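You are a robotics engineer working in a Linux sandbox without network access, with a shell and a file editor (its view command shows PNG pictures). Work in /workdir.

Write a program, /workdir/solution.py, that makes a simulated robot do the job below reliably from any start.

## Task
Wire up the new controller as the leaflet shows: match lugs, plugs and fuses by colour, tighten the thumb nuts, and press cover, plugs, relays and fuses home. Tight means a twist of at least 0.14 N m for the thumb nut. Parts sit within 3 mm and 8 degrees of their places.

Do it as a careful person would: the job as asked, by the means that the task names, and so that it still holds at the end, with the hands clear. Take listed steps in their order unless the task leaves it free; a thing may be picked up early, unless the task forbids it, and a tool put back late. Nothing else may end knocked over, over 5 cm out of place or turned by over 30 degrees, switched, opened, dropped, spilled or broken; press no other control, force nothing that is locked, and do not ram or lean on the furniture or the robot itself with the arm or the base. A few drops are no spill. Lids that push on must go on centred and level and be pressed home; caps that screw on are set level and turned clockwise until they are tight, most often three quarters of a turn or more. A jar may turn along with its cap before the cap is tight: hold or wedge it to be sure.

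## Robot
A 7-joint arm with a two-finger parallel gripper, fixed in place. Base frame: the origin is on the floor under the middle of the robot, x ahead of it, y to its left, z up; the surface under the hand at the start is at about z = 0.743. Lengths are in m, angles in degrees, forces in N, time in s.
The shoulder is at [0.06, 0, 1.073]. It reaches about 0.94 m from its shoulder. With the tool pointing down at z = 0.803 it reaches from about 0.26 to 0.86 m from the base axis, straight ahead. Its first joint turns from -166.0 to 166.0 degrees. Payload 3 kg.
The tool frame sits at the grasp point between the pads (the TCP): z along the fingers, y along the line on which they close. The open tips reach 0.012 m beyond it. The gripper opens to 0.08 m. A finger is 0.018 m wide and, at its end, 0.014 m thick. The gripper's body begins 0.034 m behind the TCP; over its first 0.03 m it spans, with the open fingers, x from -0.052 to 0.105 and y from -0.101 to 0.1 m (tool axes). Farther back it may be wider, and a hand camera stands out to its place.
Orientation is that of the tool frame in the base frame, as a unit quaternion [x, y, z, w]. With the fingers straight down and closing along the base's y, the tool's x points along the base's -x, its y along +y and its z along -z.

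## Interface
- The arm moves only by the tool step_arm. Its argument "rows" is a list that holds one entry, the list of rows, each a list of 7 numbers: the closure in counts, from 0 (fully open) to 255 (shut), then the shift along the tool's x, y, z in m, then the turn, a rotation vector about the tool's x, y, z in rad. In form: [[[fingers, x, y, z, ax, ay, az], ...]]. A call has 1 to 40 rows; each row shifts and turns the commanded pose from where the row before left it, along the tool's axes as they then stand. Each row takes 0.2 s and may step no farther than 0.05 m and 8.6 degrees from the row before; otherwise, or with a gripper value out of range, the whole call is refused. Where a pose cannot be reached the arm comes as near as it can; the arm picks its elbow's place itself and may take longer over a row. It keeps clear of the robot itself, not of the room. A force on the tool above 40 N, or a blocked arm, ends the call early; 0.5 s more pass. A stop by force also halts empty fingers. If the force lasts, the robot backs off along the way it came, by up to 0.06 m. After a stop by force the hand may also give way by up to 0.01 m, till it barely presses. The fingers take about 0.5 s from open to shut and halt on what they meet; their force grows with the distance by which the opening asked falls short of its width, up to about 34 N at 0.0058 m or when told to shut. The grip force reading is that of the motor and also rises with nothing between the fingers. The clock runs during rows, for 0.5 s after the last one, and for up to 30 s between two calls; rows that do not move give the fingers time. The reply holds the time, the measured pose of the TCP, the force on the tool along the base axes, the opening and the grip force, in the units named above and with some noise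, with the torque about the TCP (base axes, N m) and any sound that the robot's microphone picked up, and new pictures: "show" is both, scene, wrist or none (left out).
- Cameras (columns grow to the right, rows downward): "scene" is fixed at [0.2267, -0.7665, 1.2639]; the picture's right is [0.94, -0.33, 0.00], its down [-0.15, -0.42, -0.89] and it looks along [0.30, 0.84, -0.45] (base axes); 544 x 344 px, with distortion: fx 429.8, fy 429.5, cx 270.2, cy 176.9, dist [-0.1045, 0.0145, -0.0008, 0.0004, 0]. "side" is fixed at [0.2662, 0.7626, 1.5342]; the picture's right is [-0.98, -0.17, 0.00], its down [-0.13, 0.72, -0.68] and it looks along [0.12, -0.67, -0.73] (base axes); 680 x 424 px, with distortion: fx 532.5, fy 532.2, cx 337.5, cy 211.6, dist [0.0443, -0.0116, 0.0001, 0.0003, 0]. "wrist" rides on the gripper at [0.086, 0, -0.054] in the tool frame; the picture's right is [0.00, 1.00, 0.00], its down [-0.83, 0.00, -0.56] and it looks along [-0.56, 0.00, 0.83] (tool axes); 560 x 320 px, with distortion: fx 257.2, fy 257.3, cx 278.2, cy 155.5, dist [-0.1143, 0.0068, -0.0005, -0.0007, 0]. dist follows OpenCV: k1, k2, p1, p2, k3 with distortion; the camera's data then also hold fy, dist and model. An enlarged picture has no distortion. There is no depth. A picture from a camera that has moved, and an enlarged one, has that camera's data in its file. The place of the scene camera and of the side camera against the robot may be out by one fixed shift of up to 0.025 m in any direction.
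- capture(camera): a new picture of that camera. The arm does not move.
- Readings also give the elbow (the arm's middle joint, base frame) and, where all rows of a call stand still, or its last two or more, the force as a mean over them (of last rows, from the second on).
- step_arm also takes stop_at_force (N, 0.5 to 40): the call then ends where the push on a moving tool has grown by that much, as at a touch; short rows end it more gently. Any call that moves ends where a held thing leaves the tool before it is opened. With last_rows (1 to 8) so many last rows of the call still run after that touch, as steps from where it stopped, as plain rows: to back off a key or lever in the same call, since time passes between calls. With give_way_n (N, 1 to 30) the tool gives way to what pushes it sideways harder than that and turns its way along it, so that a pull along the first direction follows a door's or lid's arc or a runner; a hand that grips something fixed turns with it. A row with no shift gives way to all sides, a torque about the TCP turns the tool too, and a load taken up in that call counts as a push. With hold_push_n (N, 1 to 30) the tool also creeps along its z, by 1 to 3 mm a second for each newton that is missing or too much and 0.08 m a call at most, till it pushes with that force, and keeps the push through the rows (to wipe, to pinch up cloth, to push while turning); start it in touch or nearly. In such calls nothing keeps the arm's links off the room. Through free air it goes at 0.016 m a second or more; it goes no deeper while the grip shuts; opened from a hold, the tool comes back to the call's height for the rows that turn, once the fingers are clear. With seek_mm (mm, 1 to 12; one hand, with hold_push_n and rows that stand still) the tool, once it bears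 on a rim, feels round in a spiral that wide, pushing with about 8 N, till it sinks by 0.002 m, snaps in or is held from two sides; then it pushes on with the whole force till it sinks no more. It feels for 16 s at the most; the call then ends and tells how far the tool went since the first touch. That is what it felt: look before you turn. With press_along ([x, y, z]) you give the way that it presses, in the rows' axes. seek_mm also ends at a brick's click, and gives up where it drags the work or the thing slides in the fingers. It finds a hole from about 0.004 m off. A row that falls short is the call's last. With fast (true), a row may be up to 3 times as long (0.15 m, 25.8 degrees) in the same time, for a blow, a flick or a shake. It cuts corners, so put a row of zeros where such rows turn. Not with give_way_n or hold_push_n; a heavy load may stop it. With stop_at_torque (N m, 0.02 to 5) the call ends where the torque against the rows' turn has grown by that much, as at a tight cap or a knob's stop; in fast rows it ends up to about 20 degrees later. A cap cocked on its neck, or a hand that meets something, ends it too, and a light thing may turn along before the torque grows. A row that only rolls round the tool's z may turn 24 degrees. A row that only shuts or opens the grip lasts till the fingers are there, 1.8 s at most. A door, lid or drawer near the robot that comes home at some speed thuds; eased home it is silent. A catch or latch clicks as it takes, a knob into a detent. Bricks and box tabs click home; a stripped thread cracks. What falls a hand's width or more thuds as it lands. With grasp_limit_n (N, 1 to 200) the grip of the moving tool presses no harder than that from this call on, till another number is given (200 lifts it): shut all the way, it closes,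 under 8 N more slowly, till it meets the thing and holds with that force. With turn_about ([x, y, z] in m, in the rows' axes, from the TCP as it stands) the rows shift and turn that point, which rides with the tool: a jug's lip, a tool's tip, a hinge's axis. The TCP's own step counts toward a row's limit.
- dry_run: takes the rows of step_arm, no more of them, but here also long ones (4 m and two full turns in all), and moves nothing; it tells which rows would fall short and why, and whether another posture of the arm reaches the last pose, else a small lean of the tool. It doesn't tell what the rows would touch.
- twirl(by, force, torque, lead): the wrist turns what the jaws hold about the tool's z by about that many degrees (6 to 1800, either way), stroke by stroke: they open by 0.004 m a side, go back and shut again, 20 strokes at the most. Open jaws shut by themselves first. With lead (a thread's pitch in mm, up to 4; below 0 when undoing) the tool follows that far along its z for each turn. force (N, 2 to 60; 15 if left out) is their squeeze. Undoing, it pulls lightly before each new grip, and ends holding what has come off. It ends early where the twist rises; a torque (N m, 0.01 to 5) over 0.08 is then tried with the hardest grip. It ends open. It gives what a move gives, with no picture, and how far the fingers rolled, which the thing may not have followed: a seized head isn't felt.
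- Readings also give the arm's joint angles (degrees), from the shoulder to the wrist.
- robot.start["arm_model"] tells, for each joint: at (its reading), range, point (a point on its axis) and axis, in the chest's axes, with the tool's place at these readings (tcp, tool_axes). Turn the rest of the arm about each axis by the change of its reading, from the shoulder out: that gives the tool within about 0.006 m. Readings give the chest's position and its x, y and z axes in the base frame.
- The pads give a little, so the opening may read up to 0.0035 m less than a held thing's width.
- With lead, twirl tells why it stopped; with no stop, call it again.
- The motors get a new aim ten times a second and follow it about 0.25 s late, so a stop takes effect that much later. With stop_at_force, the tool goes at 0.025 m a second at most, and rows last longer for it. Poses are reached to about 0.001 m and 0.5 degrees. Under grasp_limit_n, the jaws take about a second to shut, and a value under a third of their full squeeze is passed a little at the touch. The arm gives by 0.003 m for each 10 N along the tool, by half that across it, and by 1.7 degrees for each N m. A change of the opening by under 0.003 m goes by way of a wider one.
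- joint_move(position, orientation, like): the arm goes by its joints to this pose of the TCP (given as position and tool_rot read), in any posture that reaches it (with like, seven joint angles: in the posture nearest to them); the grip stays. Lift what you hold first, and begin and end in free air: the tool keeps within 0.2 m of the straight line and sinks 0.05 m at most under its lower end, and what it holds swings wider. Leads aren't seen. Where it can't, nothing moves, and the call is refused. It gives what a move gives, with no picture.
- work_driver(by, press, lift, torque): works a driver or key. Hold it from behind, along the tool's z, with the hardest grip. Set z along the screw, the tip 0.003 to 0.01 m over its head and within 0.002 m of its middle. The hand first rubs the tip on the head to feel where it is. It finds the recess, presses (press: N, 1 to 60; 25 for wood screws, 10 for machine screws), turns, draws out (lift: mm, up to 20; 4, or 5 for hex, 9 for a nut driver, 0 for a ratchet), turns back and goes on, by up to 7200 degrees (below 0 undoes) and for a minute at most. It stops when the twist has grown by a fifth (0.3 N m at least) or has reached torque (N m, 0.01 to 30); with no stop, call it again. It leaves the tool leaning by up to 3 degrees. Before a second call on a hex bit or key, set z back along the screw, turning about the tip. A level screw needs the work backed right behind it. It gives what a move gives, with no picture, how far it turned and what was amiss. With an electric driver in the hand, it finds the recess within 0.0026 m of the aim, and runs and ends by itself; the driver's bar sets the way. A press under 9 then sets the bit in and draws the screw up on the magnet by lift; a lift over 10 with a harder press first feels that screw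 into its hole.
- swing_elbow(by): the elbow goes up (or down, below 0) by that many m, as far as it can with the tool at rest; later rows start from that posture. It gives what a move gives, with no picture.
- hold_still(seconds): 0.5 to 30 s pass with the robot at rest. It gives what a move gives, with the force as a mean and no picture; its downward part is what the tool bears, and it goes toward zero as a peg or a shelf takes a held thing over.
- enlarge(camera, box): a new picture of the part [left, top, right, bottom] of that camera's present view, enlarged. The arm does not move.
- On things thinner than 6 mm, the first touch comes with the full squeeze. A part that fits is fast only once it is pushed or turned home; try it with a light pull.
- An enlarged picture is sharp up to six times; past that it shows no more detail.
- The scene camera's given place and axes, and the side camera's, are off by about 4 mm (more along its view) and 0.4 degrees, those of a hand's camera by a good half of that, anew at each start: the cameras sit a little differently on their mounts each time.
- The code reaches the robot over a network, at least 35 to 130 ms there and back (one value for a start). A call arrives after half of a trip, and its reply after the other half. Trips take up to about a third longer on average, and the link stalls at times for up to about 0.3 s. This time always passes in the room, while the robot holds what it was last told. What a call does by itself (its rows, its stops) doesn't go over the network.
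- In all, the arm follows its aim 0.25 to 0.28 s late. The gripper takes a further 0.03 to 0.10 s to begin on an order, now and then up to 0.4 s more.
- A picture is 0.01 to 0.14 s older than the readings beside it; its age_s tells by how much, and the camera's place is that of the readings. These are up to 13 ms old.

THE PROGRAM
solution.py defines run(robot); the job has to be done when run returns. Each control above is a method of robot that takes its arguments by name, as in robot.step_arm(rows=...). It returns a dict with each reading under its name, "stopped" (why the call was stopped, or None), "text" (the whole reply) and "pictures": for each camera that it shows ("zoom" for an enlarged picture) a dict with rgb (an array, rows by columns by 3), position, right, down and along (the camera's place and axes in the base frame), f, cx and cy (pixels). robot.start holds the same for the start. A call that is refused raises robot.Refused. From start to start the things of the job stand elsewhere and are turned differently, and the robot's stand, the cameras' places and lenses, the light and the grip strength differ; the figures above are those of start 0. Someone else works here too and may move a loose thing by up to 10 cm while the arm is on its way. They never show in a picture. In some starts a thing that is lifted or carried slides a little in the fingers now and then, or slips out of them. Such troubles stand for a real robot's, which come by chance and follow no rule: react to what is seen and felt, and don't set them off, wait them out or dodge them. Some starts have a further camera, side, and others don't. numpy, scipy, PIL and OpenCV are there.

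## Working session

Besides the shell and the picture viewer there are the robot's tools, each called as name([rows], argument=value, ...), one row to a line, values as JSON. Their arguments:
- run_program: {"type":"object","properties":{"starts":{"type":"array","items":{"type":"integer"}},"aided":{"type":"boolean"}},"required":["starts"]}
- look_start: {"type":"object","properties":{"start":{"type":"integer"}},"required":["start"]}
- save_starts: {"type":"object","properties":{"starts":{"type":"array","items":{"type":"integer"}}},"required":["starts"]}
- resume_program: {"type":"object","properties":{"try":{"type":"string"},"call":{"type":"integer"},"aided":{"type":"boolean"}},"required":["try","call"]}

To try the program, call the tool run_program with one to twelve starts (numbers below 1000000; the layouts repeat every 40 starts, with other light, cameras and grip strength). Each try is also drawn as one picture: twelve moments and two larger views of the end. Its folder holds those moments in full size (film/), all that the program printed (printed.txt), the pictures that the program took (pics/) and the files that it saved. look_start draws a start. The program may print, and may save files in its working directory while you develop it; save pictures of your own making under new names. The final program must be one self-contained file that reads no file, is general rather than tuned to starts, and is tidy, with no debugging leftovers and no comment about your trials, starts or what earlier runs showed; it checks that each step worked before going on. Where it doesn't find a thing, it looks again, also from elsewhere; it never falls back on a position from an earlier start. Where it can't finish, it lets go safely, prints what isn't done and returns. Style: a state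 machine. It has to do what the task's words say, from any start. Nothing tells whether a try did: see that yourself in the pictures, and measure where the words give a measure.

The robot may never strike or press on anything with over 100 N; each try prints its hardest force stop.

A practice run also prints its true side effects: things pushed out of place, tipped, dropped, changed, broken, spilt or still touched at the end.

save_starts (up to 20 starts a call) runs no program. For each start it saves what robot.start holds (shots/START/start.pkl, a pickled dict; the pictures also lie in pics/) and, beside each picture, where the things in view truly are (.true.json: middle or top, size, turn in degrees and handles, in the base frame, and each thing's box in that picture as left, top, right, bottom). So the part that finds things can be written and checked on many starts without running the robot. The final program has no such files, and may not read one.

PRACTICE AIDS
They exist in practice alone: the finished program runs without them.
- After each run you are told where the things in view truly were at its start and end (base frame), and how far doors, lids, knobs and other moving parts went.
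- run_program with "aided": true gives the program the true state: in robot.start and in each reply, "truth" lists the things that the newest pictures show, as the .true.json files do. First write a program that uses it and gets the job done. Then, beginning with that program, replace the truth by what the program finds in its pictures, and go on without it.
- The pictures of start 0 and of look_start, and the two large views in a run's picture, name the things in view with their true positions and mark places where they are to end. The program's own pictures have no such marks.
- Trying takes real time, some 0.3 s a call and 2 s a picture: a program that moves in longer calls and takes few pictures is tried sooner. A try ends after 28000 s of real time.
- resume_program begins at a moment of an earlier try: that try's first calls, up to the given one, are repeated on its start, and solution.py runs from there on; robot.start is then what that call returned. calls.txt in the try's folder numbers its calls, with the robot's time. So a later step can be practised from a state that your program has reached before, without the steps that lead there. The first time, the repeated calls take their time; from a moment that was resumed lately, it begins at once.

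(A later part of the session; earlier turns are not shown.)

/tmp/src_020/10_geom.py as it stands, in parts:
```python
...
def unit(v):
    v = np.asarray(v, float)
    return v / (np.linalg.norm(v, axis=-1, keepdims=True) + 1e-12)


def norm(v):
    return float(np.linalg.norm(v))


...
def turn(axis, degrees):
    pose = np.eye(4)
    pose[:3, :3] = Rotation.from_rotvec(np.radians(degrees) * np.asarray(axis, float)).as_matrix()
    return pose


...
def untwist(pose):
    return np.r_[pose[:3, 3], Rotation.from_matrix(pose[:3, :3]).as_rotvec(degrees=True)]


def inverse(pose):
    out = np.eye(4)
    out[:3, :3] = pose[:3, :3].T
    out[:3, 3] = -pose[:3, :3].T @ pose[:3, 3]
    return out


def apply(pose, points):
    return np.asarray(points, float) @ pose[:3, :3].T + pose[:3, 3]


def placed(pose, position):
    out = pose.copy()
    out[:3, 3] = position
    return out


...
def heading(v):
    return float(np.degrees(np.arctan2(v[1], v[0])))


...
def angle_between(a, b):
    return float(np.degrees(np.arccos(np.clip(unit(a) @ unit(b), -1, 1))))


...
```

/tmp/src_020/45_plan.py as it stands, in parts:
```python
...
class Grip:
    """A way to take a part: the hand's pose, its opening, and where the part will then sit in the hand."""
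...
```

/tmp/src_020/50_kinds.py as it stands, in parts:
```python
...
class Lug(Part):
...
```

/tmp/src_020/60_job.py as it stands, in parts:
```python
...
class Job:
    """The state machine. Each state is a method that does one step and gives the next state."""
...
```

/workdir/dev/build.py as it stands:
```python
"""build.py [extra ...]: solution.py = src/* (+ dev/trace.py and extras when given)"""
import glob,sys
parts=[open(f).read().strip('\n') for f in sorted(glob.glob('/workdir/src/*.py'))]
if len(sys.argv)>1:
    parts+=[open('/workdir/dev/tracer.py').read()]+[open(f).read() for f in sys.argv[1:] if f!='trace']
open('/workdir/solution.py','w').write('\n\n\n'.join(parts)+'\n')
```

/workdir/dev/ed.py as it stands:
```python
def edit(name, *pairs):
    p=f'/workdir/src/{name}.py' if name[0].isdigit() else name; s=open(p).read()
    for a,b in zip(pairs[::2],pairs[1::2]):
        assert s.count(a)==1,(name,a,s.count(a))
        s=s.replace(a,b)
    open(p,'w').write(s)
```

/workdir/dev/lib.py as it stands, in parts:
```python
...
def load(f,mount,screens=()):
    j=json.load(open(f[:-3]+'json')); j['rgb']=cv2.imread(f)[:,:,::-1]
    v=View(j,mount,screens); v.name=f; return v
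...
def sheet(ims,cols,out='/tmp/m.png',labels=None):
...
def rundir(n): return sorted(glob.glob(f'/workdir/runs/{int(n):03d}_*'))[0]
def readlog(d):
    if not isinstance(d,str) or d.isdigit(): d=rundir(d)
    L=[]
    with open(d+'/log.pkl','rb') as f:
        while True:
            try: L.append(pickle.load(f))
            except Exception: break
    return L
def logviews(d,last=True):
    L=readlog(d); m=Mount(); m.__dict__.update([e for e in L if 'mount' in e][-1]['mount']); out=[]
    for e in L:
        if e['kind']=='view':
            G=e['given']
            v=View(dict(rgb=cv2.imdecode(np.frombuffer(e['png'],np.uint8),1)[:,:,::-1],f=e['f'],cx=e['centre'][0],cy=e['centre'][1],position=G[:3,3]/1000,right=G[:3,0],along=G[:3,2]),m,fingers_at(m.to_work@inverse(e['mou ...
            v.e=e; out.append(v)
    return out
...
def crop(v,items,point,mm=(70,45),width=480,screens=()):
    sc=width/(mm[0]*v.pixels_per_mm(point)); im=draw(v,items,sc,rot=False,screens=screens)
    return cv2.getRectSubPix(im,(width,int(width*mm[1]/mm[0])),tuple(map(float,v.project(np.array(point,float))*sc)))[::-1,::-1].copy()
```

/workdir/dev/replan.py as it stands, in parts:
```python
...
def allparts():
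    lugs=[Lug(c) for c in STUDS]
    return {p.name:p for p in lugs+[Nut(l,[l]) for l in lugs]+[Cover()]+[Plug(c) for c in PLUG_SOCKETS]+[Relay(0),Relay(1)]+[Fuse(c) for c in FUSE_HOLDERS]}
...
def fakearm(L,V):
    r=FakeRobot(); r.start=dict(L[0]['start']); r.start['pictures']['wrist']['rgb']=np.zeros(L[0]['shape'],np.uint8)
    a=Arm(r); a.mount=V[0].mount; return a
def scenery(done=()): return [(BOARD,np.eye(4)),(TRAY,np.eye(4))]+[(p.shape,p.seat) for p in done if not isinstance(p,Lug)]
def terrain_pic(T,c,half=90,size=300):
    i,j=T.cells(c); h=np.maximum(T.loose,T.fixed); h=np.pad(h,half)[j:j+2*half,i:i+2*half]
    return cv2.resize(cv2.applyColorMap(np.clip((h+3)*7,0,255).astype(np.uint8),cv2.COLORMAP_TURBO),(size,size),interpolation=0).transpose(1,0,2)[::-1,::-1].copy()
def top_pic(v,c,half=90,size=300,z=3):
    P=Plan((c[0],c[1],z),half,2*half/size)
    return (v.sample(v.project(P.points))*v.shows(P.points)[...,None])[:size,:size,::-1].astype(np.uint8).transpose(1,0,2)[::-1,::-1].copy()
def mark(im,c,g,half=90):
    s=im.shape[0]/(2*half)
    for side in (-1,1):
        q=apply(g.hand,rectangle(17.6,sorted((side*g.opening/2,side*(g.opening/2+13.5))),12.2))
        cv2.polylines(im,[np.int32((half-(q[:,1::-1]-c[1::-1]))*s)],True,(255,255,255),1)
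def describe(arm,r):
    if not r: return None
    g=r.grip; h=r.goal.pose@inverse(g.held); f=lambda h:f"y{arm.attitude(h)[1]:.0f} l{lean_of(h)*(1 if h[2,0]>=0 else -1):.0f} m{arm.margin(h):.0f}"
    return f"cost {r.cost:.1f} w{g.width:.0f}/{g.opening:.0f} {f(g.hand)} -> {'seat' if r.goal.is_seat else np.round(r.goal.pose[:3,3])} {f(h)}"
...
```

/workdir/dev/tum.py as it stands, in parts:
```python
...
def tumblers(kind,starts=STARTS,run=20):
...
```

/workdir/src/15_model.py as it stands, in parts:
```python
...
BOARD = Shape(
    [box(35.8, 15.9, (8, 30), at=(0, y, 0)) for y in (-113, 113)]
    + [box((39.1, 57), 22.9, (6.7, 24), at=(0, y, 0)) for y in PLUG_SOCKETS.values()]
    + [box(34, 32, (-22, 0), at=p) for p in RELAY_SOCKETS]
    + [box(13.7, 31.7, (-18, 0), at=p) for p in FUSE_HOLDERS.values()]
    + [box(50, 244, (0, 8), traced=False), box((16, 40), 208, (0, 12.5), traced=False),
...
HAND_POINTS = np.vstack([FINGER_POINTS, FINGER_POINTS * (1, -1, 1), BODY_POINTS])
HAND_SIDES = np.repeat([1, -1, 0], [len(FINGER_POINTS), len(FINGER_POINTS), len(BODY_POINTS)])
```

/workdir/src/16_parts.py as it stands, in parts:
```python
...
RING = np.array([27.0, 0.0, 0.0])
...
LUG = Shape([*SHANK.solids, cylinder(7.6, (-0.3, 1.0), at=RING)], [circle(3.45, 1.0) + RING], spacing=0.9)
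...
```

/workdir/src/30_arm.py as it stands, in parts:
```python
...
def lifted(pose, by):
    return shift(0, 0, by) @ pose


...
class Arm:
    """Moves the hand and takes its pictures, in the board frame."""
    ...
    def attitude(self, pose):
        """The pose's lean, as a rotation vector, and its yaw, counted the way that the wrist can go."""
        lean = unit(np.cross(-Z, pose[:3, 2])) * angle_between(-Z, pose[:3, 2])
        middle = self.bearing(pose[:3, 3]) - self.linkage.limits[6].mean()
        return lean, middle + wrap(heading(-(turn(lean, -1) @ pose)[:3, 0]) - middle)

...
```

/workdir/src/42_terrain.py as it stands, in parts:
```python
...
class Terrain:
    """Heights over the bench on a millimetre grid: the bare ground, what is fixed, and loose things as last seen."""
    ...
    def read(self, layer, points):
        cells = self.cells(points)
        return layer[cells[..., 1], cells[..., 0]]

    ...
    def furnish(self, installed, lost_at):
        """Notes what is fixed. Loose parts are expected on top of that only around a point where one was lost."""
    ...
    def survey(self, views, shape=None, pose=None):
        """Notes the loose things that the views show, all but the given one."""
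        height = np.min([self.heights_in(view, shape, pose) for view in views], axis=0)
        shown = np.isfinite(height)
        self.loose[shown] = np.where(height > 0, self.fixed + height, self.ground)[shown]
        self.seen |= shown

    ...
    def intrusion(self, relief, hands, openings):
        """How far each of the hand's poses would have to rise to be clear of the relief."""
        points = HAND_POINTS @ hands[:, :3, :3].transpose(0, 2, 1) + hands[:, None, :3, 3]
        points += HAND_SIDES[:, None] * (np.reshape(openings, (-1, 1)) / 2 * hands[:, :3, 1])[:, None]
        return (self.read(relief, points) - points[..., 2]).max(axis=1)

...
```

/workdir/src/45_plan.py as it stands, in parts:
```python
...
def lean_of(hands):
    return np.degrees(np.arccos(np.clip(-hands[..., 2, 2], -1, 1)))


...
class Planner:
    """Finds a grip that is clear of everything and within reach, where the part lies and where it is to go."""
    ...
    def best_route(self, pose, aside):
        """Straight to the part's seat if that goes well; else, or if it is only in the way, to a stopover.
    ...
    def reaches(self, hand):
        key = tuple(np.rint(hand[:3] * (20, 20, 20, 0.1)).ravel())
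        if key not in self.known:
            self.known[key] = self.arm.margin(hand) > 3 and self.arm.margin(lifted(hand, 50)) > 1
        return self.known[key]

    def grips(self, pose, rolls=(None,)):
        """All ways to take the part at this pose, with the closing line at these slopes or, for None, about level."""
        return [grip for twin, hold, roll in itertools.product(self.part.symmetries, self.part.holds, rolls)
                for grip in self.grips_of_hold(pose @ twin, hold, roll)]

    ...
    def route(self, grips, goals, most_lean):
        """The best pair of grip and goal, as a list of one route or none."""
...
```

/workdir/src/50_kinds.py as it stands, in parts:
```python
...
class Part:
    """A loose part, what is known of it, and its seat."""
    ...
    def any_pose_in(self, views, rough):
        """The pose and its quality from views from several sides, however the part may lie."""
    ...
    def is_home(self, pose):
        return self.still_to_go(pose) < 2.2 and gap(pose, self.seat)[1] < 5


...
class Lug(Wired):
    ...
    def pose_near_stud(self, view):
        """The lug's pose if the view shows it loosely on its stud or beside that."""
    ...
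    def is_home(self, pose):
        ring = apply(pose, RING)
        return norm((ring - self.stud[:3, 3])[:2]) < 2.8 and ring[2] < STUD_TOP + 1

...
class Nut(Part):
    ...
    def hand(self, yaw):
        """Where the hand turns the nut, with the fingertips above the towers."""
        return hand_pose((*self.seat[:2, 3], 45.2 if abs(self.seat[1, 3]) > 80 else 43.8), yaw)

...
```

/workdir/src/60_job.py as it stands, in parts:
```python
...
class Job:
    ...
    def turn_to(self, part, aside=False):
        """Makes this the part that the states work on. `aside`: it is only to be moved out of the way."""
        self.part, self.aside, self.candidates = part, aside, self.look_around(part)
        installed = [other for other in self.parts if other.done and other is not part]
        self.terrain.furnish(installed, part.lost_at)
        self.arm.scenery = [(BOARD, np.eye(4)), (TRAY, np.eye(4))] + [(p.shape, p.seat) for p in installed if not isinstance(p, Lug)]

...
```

```bash
cd /workdir/dev && cat > t_tum5.py <<'E'
from tum import *
import time
ims=[];lab=[]
for k,(s,name,rough,wide,vs) in enumerate(tumblers('')):
    if k not in map(int,sys.argv[1:]): continue
    P=allparts(); part=P[name]; t=time.time(); done=list(P.values())[:14 if 'relay' in name else 16+('orange' in name)]
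    for v in vs: v.screens+=scenery()
    pose,q=part.any_pose_in(vs,rough); o=''
    L=readlog(f'/tmp/tum_20_{s}'); arm=fakearm(L,vs); T=Terrain(); T.furnish(done,None); T.survey([wide,*vs],part.shape,pose)
    far=(T.x>80)&(np.hypot(T.x-pose[0,3],T.y-pose[1,3])>45); T.loose[far]=T.ground[far]; T.seen[far]=True
    pl=Planner(arm,T,part)
    r=pl.best_route(pose,False); o=describe(arm,r)
    c=pose[:3,3]; tp=terrain_pic(T,c,60,260); p=top_pic(wide,c,60,260)
    if r: mark(tp,c,r[1],60); mark(p,c,r[1],60)
    ims.append(np.hstack([p,tp,crop(vs[0],[(part.shape,pose)],c,(80,80),260),crop(vs[1],[(part.shape,pose)],c,(80,80),260)])); lab.append(k)
    print(k,s,name[:5],f'{q:.2f}',np.round(pose[:3],2).tolist(),len(pl.grips(pose)),o,round(time.time()-t))
sheet(ims,1,labels=lab)
E
python t_tum5.py 10 14 19
```

```text
10 4 green 0.80 [[-0.91, 0.0, 0.41, -36.58], [0.41, 0.14, 0.9, 136.5], [-0.05, 0.99, -0.13, 3.53]] 0 None 2
14 9 green 0.81 [[-0.41, -0.17, -0.9, -45.61], [-0.91, 0.05, 0.41, 109.58], [-0.03, 0.98, -0.17, 7.15]] 0 None 2
19 16 orang 0.80 [[0.64, 0.09, -0.76, -47.96], [0.77, -0.07, 0.64, 226.3], [-0.0, -0.99, -0.11, 2.64]] 0 None 2
```

View /tmp/m.png

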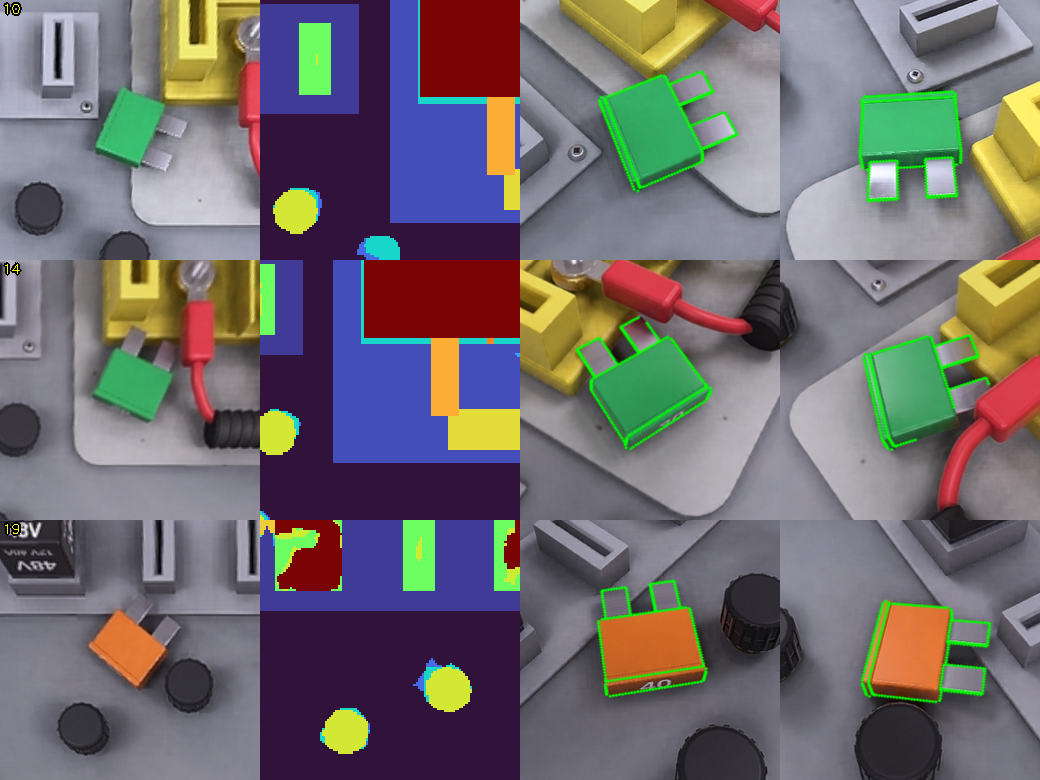

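```bash
cd /workdir/dev && cat > t_tum6.py <<'E'
from tum import *
for k,(s,name,rough,wide,vs) in enumerate(tumblers('')):
    if k not in map(int,sys.argv[1:]): continue
    P=allparts(); part=P[name]; done=list(P.values())[:14 if 'relay' in name else 16+('orange' in name)]
    for v in vs: v.screens+=scenery()
    pose,q=part.any_pose_in(vs,rough)
    L=readlog(f'/tmp/tum_20_{s}'); arm=fakearm(L,vs); T=Terrain(); T.furnish(done,None)
    pl=Planner(arm,T,part); print(k)
    for hi,hold in enumerate(part.holds):
        across=(pose@hold.hands[0])[:3,1]; slope=90-angle_between(across,Z)
        if abs(slope)>40: continue
        for askew in (slope-np.clip(slope,-8,8),slope):
            al=placed(turn(unit(np.cross(across,Z)),-askew)@pose,pose[:3,3]); hands=al@hold.hands; hands=hands[lean_of(hands)<53]
            intr=T.intrusion(pl.near,hands,hold.width+3); i=intr.argmin(); h=hands[i]
            pts=apply(h,HAND_POINTS)+HAND_SIDES[:,None]*(hold.width+3)/2*h[:3,1]; j=(T.read(pl.near,pts)-pts[:,2]).argmax()
            print(' hold',hi,f'slope {slope:.0f} askew {askew:.0f} lean {lean_of(h):.0f} intr {intr[i]:.1f}',HAND_POINTS[j],pts[j],h[:3,3])
E
python t_tum6.py 10 14 19; python - <<'E'
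import json,glob
for s in (4,9,16):
    f=sorted(glob.glob(f'/workdir/shots/{s}/pics/*scene.true.json'))[0]
    j=json.load(open(f))
    L=j if isinstance(j,list) else j.get('things',j)
    for t in L:
        if 'fuse' in t['name'] or 'relay' in t['name']: print(s,{k:v for k,v in t.items() if k!='box'})
E
```

```text
10
 hold 0 slope 3 askew 0 lean 33 intr 38.7 [-8.8   7.25 -6.  ] [-18.08 121.29   6.85] [-34.9  140.49   5.29]
 hold 0 slope 3 askew 3 lean 28 intr 39.0 [-8.8   7.25 -6.  ] [-17.82 121.5    6.64] [-34.72 140.66   5.42]
 hold 1 slope -3 askew 0 lean 33 intr 38.7 [ 8.8  -7.25 -6.  ] [-18.08 121.29   6.85] [-34.9  140.49   5.29]
 hold 1 slope -3 askew -3 lean 28 intr 39.0 [ 8.8  -7.25 -6.  ] [-17.82 121.5    6.64] [-34.72 140.66   5.42]
 hold 4 slope 7 askew 0 lean 8 intr 8.1 [ -4.4 -13.5  12.2] [-29.9  160.49  -9.12] [-39.04 131.5    7.26]
 hold 4 slope 7 askew 7 lean 3 intr 6.1 [-8.8  0.  12.2] [-54.28 117.65  -6.14] [-39.22 131.11   6.53]
 hold 5 slope -7 askew 0 lean 8 intr 8.1 [ 4.4 13.5 12.2] [-29.9  160.49  -9.12] [-39.04 131.5    7.26]
 hold 5 slope -7 askew -7 lean 3 intr 6.1 [ 8.8 -0.  12.2] [-54.28 117.65  -6.14] [-39.22 131.11   6.53]
14
 hold 0 slope 2 askew 0 lean 35 intr 24.3 [  0.  -13.5  12.2] [-58.15  83.15  -2.25] [-52.59 112.66   8.57]
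 hold 0 slope 2 askew 2 lean 35 intr 23.4 [  0.  -13.5  12.2] [-58.26  82.92  -1.43] [-52.57 112.7    8.57]
 hold 1 slope -2 askew 0 lean 35 intr 24.3 [ 0.  13.5 12.2] [-58.15  83.15  -2.25] [-52.59 112.66   8.57]
 hold 1 slope -2 askew -2 lean 35 intr 23.4 [ 0.  13.5 12.2] [-58.26  82.92  -1.43] [-52.57 112.7    8.57]
 hold 4 slope 10 askew 2 lean 8 intr 44.1 [ 0.   0.  12.2] [-22.24  99.26   1.45] [-40.62 107.22  10.96]
 hold 4 slope 10 askew 10 lean 2 intr 47.9 [-8.8  4.5 12.2] [-22.73  89.82  -2.3 ] [-40.18 107.02  10.15]
 hold 5 slope -10 askew -2 lean 8 intr 44.1 [ 0.  -0.  12.2] [-22.24  99.26   1.45] [-40.62 107.22  10.96]
 hold 5 slope -10 askew -10 lean 2 intr 47.9 [ 8.8 -4.5 12.2] [-22.73  89.82  -2.3 ] [-40.18 107.02  10.15]
19
 hold 0 slope 0 askew 0 lean 12 intr 5.5 [  0.  -13.5  12.2] [-28.36 248.36  -6.51] [-49.18 227.33   5.47]
 hold 0 slope 0 askew 0 lean 12 intr 5.5 [  0.  -13.5  12.2] [-28.36 248.36  -6.48] [-49.18 227.33   5.47]
 hold 1 slope -0 askew 0 lean 12 intr 5.5 [ 0.  13.5 12.2] [-28.36 248.36  -6.51] [-49.18 227.33   5.47]
 hold 1 slope -0 askew -0 lean 12 intr 5.5 [ 0.  13.5 12.2] [-28.36 248.36  -6.48] [-49.18 227.33   5.47]
 hold 4 slope 7 askew 0 lean 16 intr 15.4 [ 0.   9.  12.2] [-20.16 206.09  -2.38] [-44.14 222.09   6.21]
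 hold 4 slope 7 askew 7 lean 15 intr 19.2 [ 0.   9.  12.2] [-20.76 206.6   -6.25] [-43.86 221.85   5.54]
 hold 5 slope -7 askew 0 lean 45 intr 13.0 [-8.8 -7.   3. ] [-19.44 210.51   0.04] [-42.21 224.25   5.43]
 hold 5 slope -7 askew -7 lean 15 intr 19.2 [ 0.  -9.  12.2] [-20.76 206.6   -6.25] [-43.86 221.85   5.54]
4 {'name': 'power relay', 'centre': [0.107, 0.659, 0.754], 'size': [0.029, 0.031, 0.04], 'yaw': 3.0, 'tilt': 90, 'foot_top_z': [0.74, 0.769]}
4 {'name': 'power relay', 'centre': [0.217, 0.589, 0.765], 'size': [0.029, 0.031, 0.04], 'yaw': -45.0, 'tilt': 0, 'foot_top_z': [0.745, 0.785]}
9 {'name': 'power relay', 'centre': [0.094, 0.483, 0.754], 'size': [0.029, 0.031, 0.04], 'yaw': 5.0, 'tilt': 90, 'foot_top_z': [0.74, 0.769]}
9 {'name': 'power relay', 'centre': [0.217, 0.448, 0.765], 'size': [0.029, 0.031, 0.04], 'yaw': -45.0, 'tilt': 0, 'foot_top_z': [0.745, 0.785]}
16 {'name': 'power relay', 'centre': [0.224, 0.533, 0.754], 'size': [0.029, 0.031, 0.04], 'yaw': -126.0, 'tilt': 90, 'foot_top_z': [0.74, 0.769]}
16 {'name': 'power relay', 'centre': [0.252, 0.412, 0.765], 'size': [0.029, 0.031, 0.04], 'yaw': -45.0, 'tilt': 0, 'foot_top_z': [0.745, 0.785]}
```

```bash
cd /workdir/dev && python - <<'E'
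from ed import edit
edit('45_plan',
"(([None], False), ([-14, 14], False), ([None, -14, 14], True))","(([None], False), ([0, -14, 14], False), ([0, -14, 14], True))",
'''    def reaches(self, hand):
        key = tuple(np.rint(hand[:3] * (20, 20, 20, 0.1)).ravel())
        if key not in self.known:
            self.known[key] = self.arm.margin(hand) > 3 and self.arm.margin(lifted(hand, 50)) > 1
        return self.known[key]
''','''    def strain(self, hand):
        """A cost that grows as the hand's pose brings a joint near its limit; infinite if it is out of reach."""
        key = tuple(np.rint(hand[:3] * (20, 20, 20, 0.1)).ravel())
        if key not in self.known:
            margin = min(self.arm.margin(hand), self.arm.margin(lifted(hand, 50)) + 2)
            self.known[key] = max(0.0, 20 - margin) / 8 if margin > 3 else np.inf
        return self.known[key]
''',
'''        for option in sorted(options, key=lambda route: route.cost):
            if self.reaches(option.grip.hand) and self.reaches(option.goal.pose @ inverse(option.grip.held)):
                return [option]
        return []
''','''        best = Route(np.inf, None, None)
        for cost, grip, goal in sorted(options, key=lambda route: route.cost):
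            if cost >= best.cost:
                break
            cost += self.strain(grip.hand) + self.strain(goal.pose @ inverse(grip.held))
            if cost < best.cost:
                best = Route(cost, grip, goal)
        return [best] if best.grip else []
''')
E
cat > tracer.py <<'E'
import pickle,time,sys as _sys
np.set_printoptions(suppress=True,precision=2,linewidth=170)
LOG=open('log.pkl','wb'); NCALL=[0]; T0=time.time(); NV=[0]
_OUT=_sys.stdout; _sys.stdout=open('trace.txt','w',buffering=1)
TIME_LIMIT=2600
class Counted:
    def __init__(s,r): s._r=r; s.start=r.start; s.Refused=r.Refused
    def __getattr__(s,n):
        f=getattr(s._r,n)
        def g(**kw):
            NCALL[0]+=1; s.kw={k:v for k,v in kw.items() if k!='rows'}; s.name=n
            return f(**kw)
        return g
_init=Arm.__init__
def _i(self,robot):
    r=Counted(robot)
    if RESUME: r.start={**RESUME['start'],**{k:v for k,v in robot.start.items() if k not in ('pictures','arm_model')}}; NCALL[0]=RESUME['n']; r.start['pictures']['wrist']['rgb']=np.zeros(RESUME['shape'],np.uint8)
    _init(self,r)
    st={k:v for k,v in r.start.items() if k!='pictures'}; st['pictures']={'wrist':{k:v for k,v in r.start['pictures']['wrist'].items() if k!='rgb'}}
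    pickle.dump(dict(kind='start',n=0,start=st,shape=r.start['pictures']['wrist']['rgb'].shape),LOG)
RESUME=None
Arm.__init__=_i
def _where():
    f=_sys._getframe(2); o=[]
    while f and len(o)<2:
        if f.f_code.co_name not in ('follow','move','stay','run','<module>','_run_code','_run_module_as_main','_l','g','<genexpr>'): o.append(f.f_code.co_name)
        f=f.f_back
    return '<'.join(o)
_take=Arm.take_reply
STD=('clock','position','tool_rot','wrist_force','torque','width','finger_force','joint angles','elbow','chest ','joints allow','stops so far')
def _t(self,reply,aim=None):
    r=_take(self,reply,aim); lean,yaw=self.attitude(self.pose)
    ex=[l for l in reply['text'].split('\n') if not l.startswith(STD)]
    print(f"  #{NCALL[0]} t{reply['clock']:.0f} {_where()} p{np.round(self.pose[:3,3],1)} y{yaw:.0f} l{norm(lean):.0f} d{np.round((self.pose-self.aim)[:3,3],1)} F{np.round(self.force,1)} w{self.width:.1f}/{reply['finger_force']:.0f}",' | '.join(ex))
    pickle.dump(dict(kind='move',n=NCALL[0],reply={k:v for k,v in reply.items() if k!='pictures'},pose=self.pose,aim=self.aim,kw=self.robot.kw,opening=self.opening,mount=dict(self.mount.__dict__)),LOG); LOG.flush()
    return r
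Arm.take_reply=_t
_look=Arm.look
def _l(self,point,field,exact=True):
    v=_look(self,point,field,exact)
    print(f'  #{NCALL[0]} view {NV[0]} {_where()} at {np.round(point)}'); v.number=NV[0]; NV[0]+=1
    pickle.dump(dict(kind='view',n=NCALL[0],number=v.number,where=_where(),point=np.array(point),pose=self.pose,width=self.width,given=v.given,f=v.f,centre=v.centre,mount=dict(self.mount.__dict__),png=cv2.imencode('.jpg',v.rgb[:,:,::-1].astype(np.uint8),[cv2.IMWRITE_JPEG_QUALITY,98,cv2.IMWRITE_JPEG_SAMPLING_FACTOR,cv2.IMWRITE_JPEG_SAMPLING_FACTOR_444])[1].tobytes()),LOG); LOG.flush()
    return v
Arm.look=_l
_fit=fit
def fit(shape,guess,views,*a,**k):
    p,q=_fit(shape,guess,views,*a,**k); who=_sys._getframe(1).f_code.co_name
    if who=='<genexpr>': who=_sys._getframe(2).f_code.co_name
    if shape is not BOARD and who not in ('best_fit','any_pose_in'): print(f'   fit {who} q{q:.2f} at{np.round(p[:3,3],1)} moved{np.round(np.r_[(p-guess)[:3,3],untwist(p@inverse(guess))[3:]],1)}')
    return p,q
def _pq(who,p,q): print(f'   fit {who} q{q:.2f} at{np.round(p[:3,3],1)} x{np.round(p[:3,0],2)} z{np.round(p[:3,2],2)}')
_bf=best_fit
def best_fit(fits):
    p,q=_bf(fits); _pq(_sys._getframe(1).f_code.co_name,p,q); return p,q
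_ap=Part.any_pose_in
def _a(self,views,rough):
    p,q=_ap(self,views,rough); _pq('any_pose_in',p,q); return p,q
Part.any_pose_in=_a
_br=Planner.best_route
def _b(self,pose,aside):
    r=_br(self,pose,aside); arm=self.arm
    if not r: print('   route none'); return r
    g=r.grip; h=r.goal.pose@inverse(g.held); f=lambda h:f"y{arm.attitude(h)[1]:.0f} l{lean_of(h)*(1 if h[2,0]>=0 else -1):.0f} m{arm.margin(h):.0f}"
    print(f"   route cost {r.cost:.1f} w{g.width:.0f}/{g.opening:.0f} {f(g.hand)} -> {'seat' if r.goal.is_seat else np.round(r.goal.pose[:3,3])} {f(h)} coil {self.part.coil and round(self.part.coil)}")
    return r
Planner.best_route=_b
PARTKEYS=('done','was_put_in','last_seen','lost_at','coil','failed_grips','setbacks','times_moved','times_in_the_way','is_tight')
def _wrapstate(n):
    f=getattr(Job,n)
    def g(self):
        if n not in ('next_part','carry','review'): print(f'== {n} {self.part.name if self.part else ""} (after call {NCALL[0]}, cpu {time.process_time():.0f})')
        pickle.dump(dict(kind='state',n=NCALL[0],state=n,done=[p.name for p in self.parts if p.done],parts={p.name:{k:v for k,v in p.__dict__.items() if k in PARTKEYS} for p in self.parts},
            part=self.part and self.part.name,held=self.held,partpose=self.pose,goal=self.goal and tuple(self.goal),grip=self.grip and tuple(self.grip),offsets=self.arm.camera_offsets[-12:],
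            aside=self.aside,coil=self.part and self.part.coil,wide=self.wide and self.wide.number,views=[v.number for v in self.views]),LOG)
        if self.arm.reply['clock']>TIME_LIMIT and n=='next_part': print('OUT OF TIME'); return self.finish
        return f(self)
    g.__name__=n; setattr(Job,n,g)
for n in ('next_part','review','search','plan','approach','pick_up','carry','put_in','set_down','check','recover','final_check','finish','drag','mend','undo'):
    if hasattr(Job,n): _wrapstate(n)
_ji0=Job.__init__
def _j0(self,robot):
    _ji0(self,robot)
    if RESUME:
        self.arm.mount.__dict__.update(RESUME['mount']); self.arm.camera_offsets=RESUME['offsets']; self.arm.opening=RESUME['opening']
        self.arm.base_aim=inverse(self.arm.mount.to_work)@RESUME['aim']
        for p in self.parts: p.__dict__.update(RESUME['parts'][p.name])
        self.find_board=self.next_part
        if RESUME['state'] in ('carry','put_in','check','set_down','search'):
            self.turn_to([p for p in self.parts if p.name==RESUME['part']][0],RESUME['aside']); self.held=RESUME['held']; self.pose=RESUME['partpose']; self.find_board=getattr(self,RESUME['state'])
            if RESUME['grip']: self.grip=Grip(*RESUME['grip']); self.goal=Goal(*RESUME['goal'])
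Job.__init__=_j0
_run=run
def run(robot):
    try: _run(robot)
    except Exception:
        import traceback; traceback.print_exc(file=_sys.stdout); raise
E
cat > resume.py <<'E'
"""resume.py rundir call|'part name' : writes ex/_resume.py for that moment; prints the call"""
from lib import *
import base64
d=sys.argv[1]; d=rundir(d) if d.isdigit() else '/workdir/runs/'+d
L=readlog(d)
if sys.argv[2].isdigit():
    n=int(sys.argv[2]); st=dict([e for e in L if e['kind']=='state' and e['n']<=n][-1],n=n); k=len([e for e in L if e['n']<=n]); L.insert(k,st)
else: k=[i for i,e in enumerate(L) if e['kind']=='state' and e['state']=='search' and sys.argv[2] in e['part']][0]
mv=[e for e in L[:k] if e['kind']=='move'][-1]; mo=[e for e in L if 'mount' in e][-1]['mount']
R=dict(L[k],start=L[0]['start'],shape=L[0]['shape'],mount=mo,opening=mv['opening'],aim=mo['to_work']@inverse(mv['mount']['to_work'])@mv['aim'])
if len(sys.argv)>3: R['state']=sys.argv[3]
open('/workdir/ex/_resume.py','w').write(f"import base64\nRESUME=pickle.loads(base64.b64decode({base64.b64encode(pickle.dumps(R))!r}))\n")
print('call',L[k]['n'],R['state'],R['part'])
E
cat > t_stud.py <<'E'
from replan import *
ims=[];lab=[]
for a in sys.argv[2:]:
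    s,n,c=a.split(':'); V=logviews(f'/workdir/runs/{int(sys.argv[1]):03d}_start{s}'); v=[v for v in V if v.e['n']==int(n)][0]; v.screens+=scenery()
    lug=Lug(c); import time; t=time.time(); p=lug.pose_near_stud(v)
    print(a,v.e['where'],None if p is None else (np.round(apply(p,RING)-lug.stud[:3,3],1),round(heading(-p[:3,0])),lug.is_home(p)),round(time.time()-t,1))
    ims.append(crop(v,[] if p is None else [(LUG,p)],lug.seat[:3,3],(90,70),300)); lab.append(a)
sheet(ims,4,labels=lab)
E
python t_stud.py 20 16:139:yellow 29:122:green 19:120:green
```

```text
16:139:yellow turned<is_home (array([-7. , 10.1, -1.4]), 6, False) 2.0
29:122:green turned<is_home (array([ 0.7,  5.2, -0.9]), 19, False) 1.8
19:120:green turned<is_home (array([-0.1, -0.1,  5.2]), 27, np.True_) 0.4
```

View /tmp/m.png

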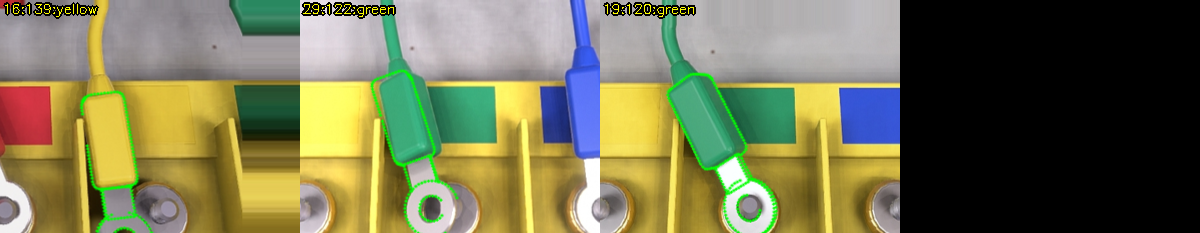

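```bash
cd /workdir && python dev/build.py trace && python -m py_compile solution.py
```

```text
(no output)
```

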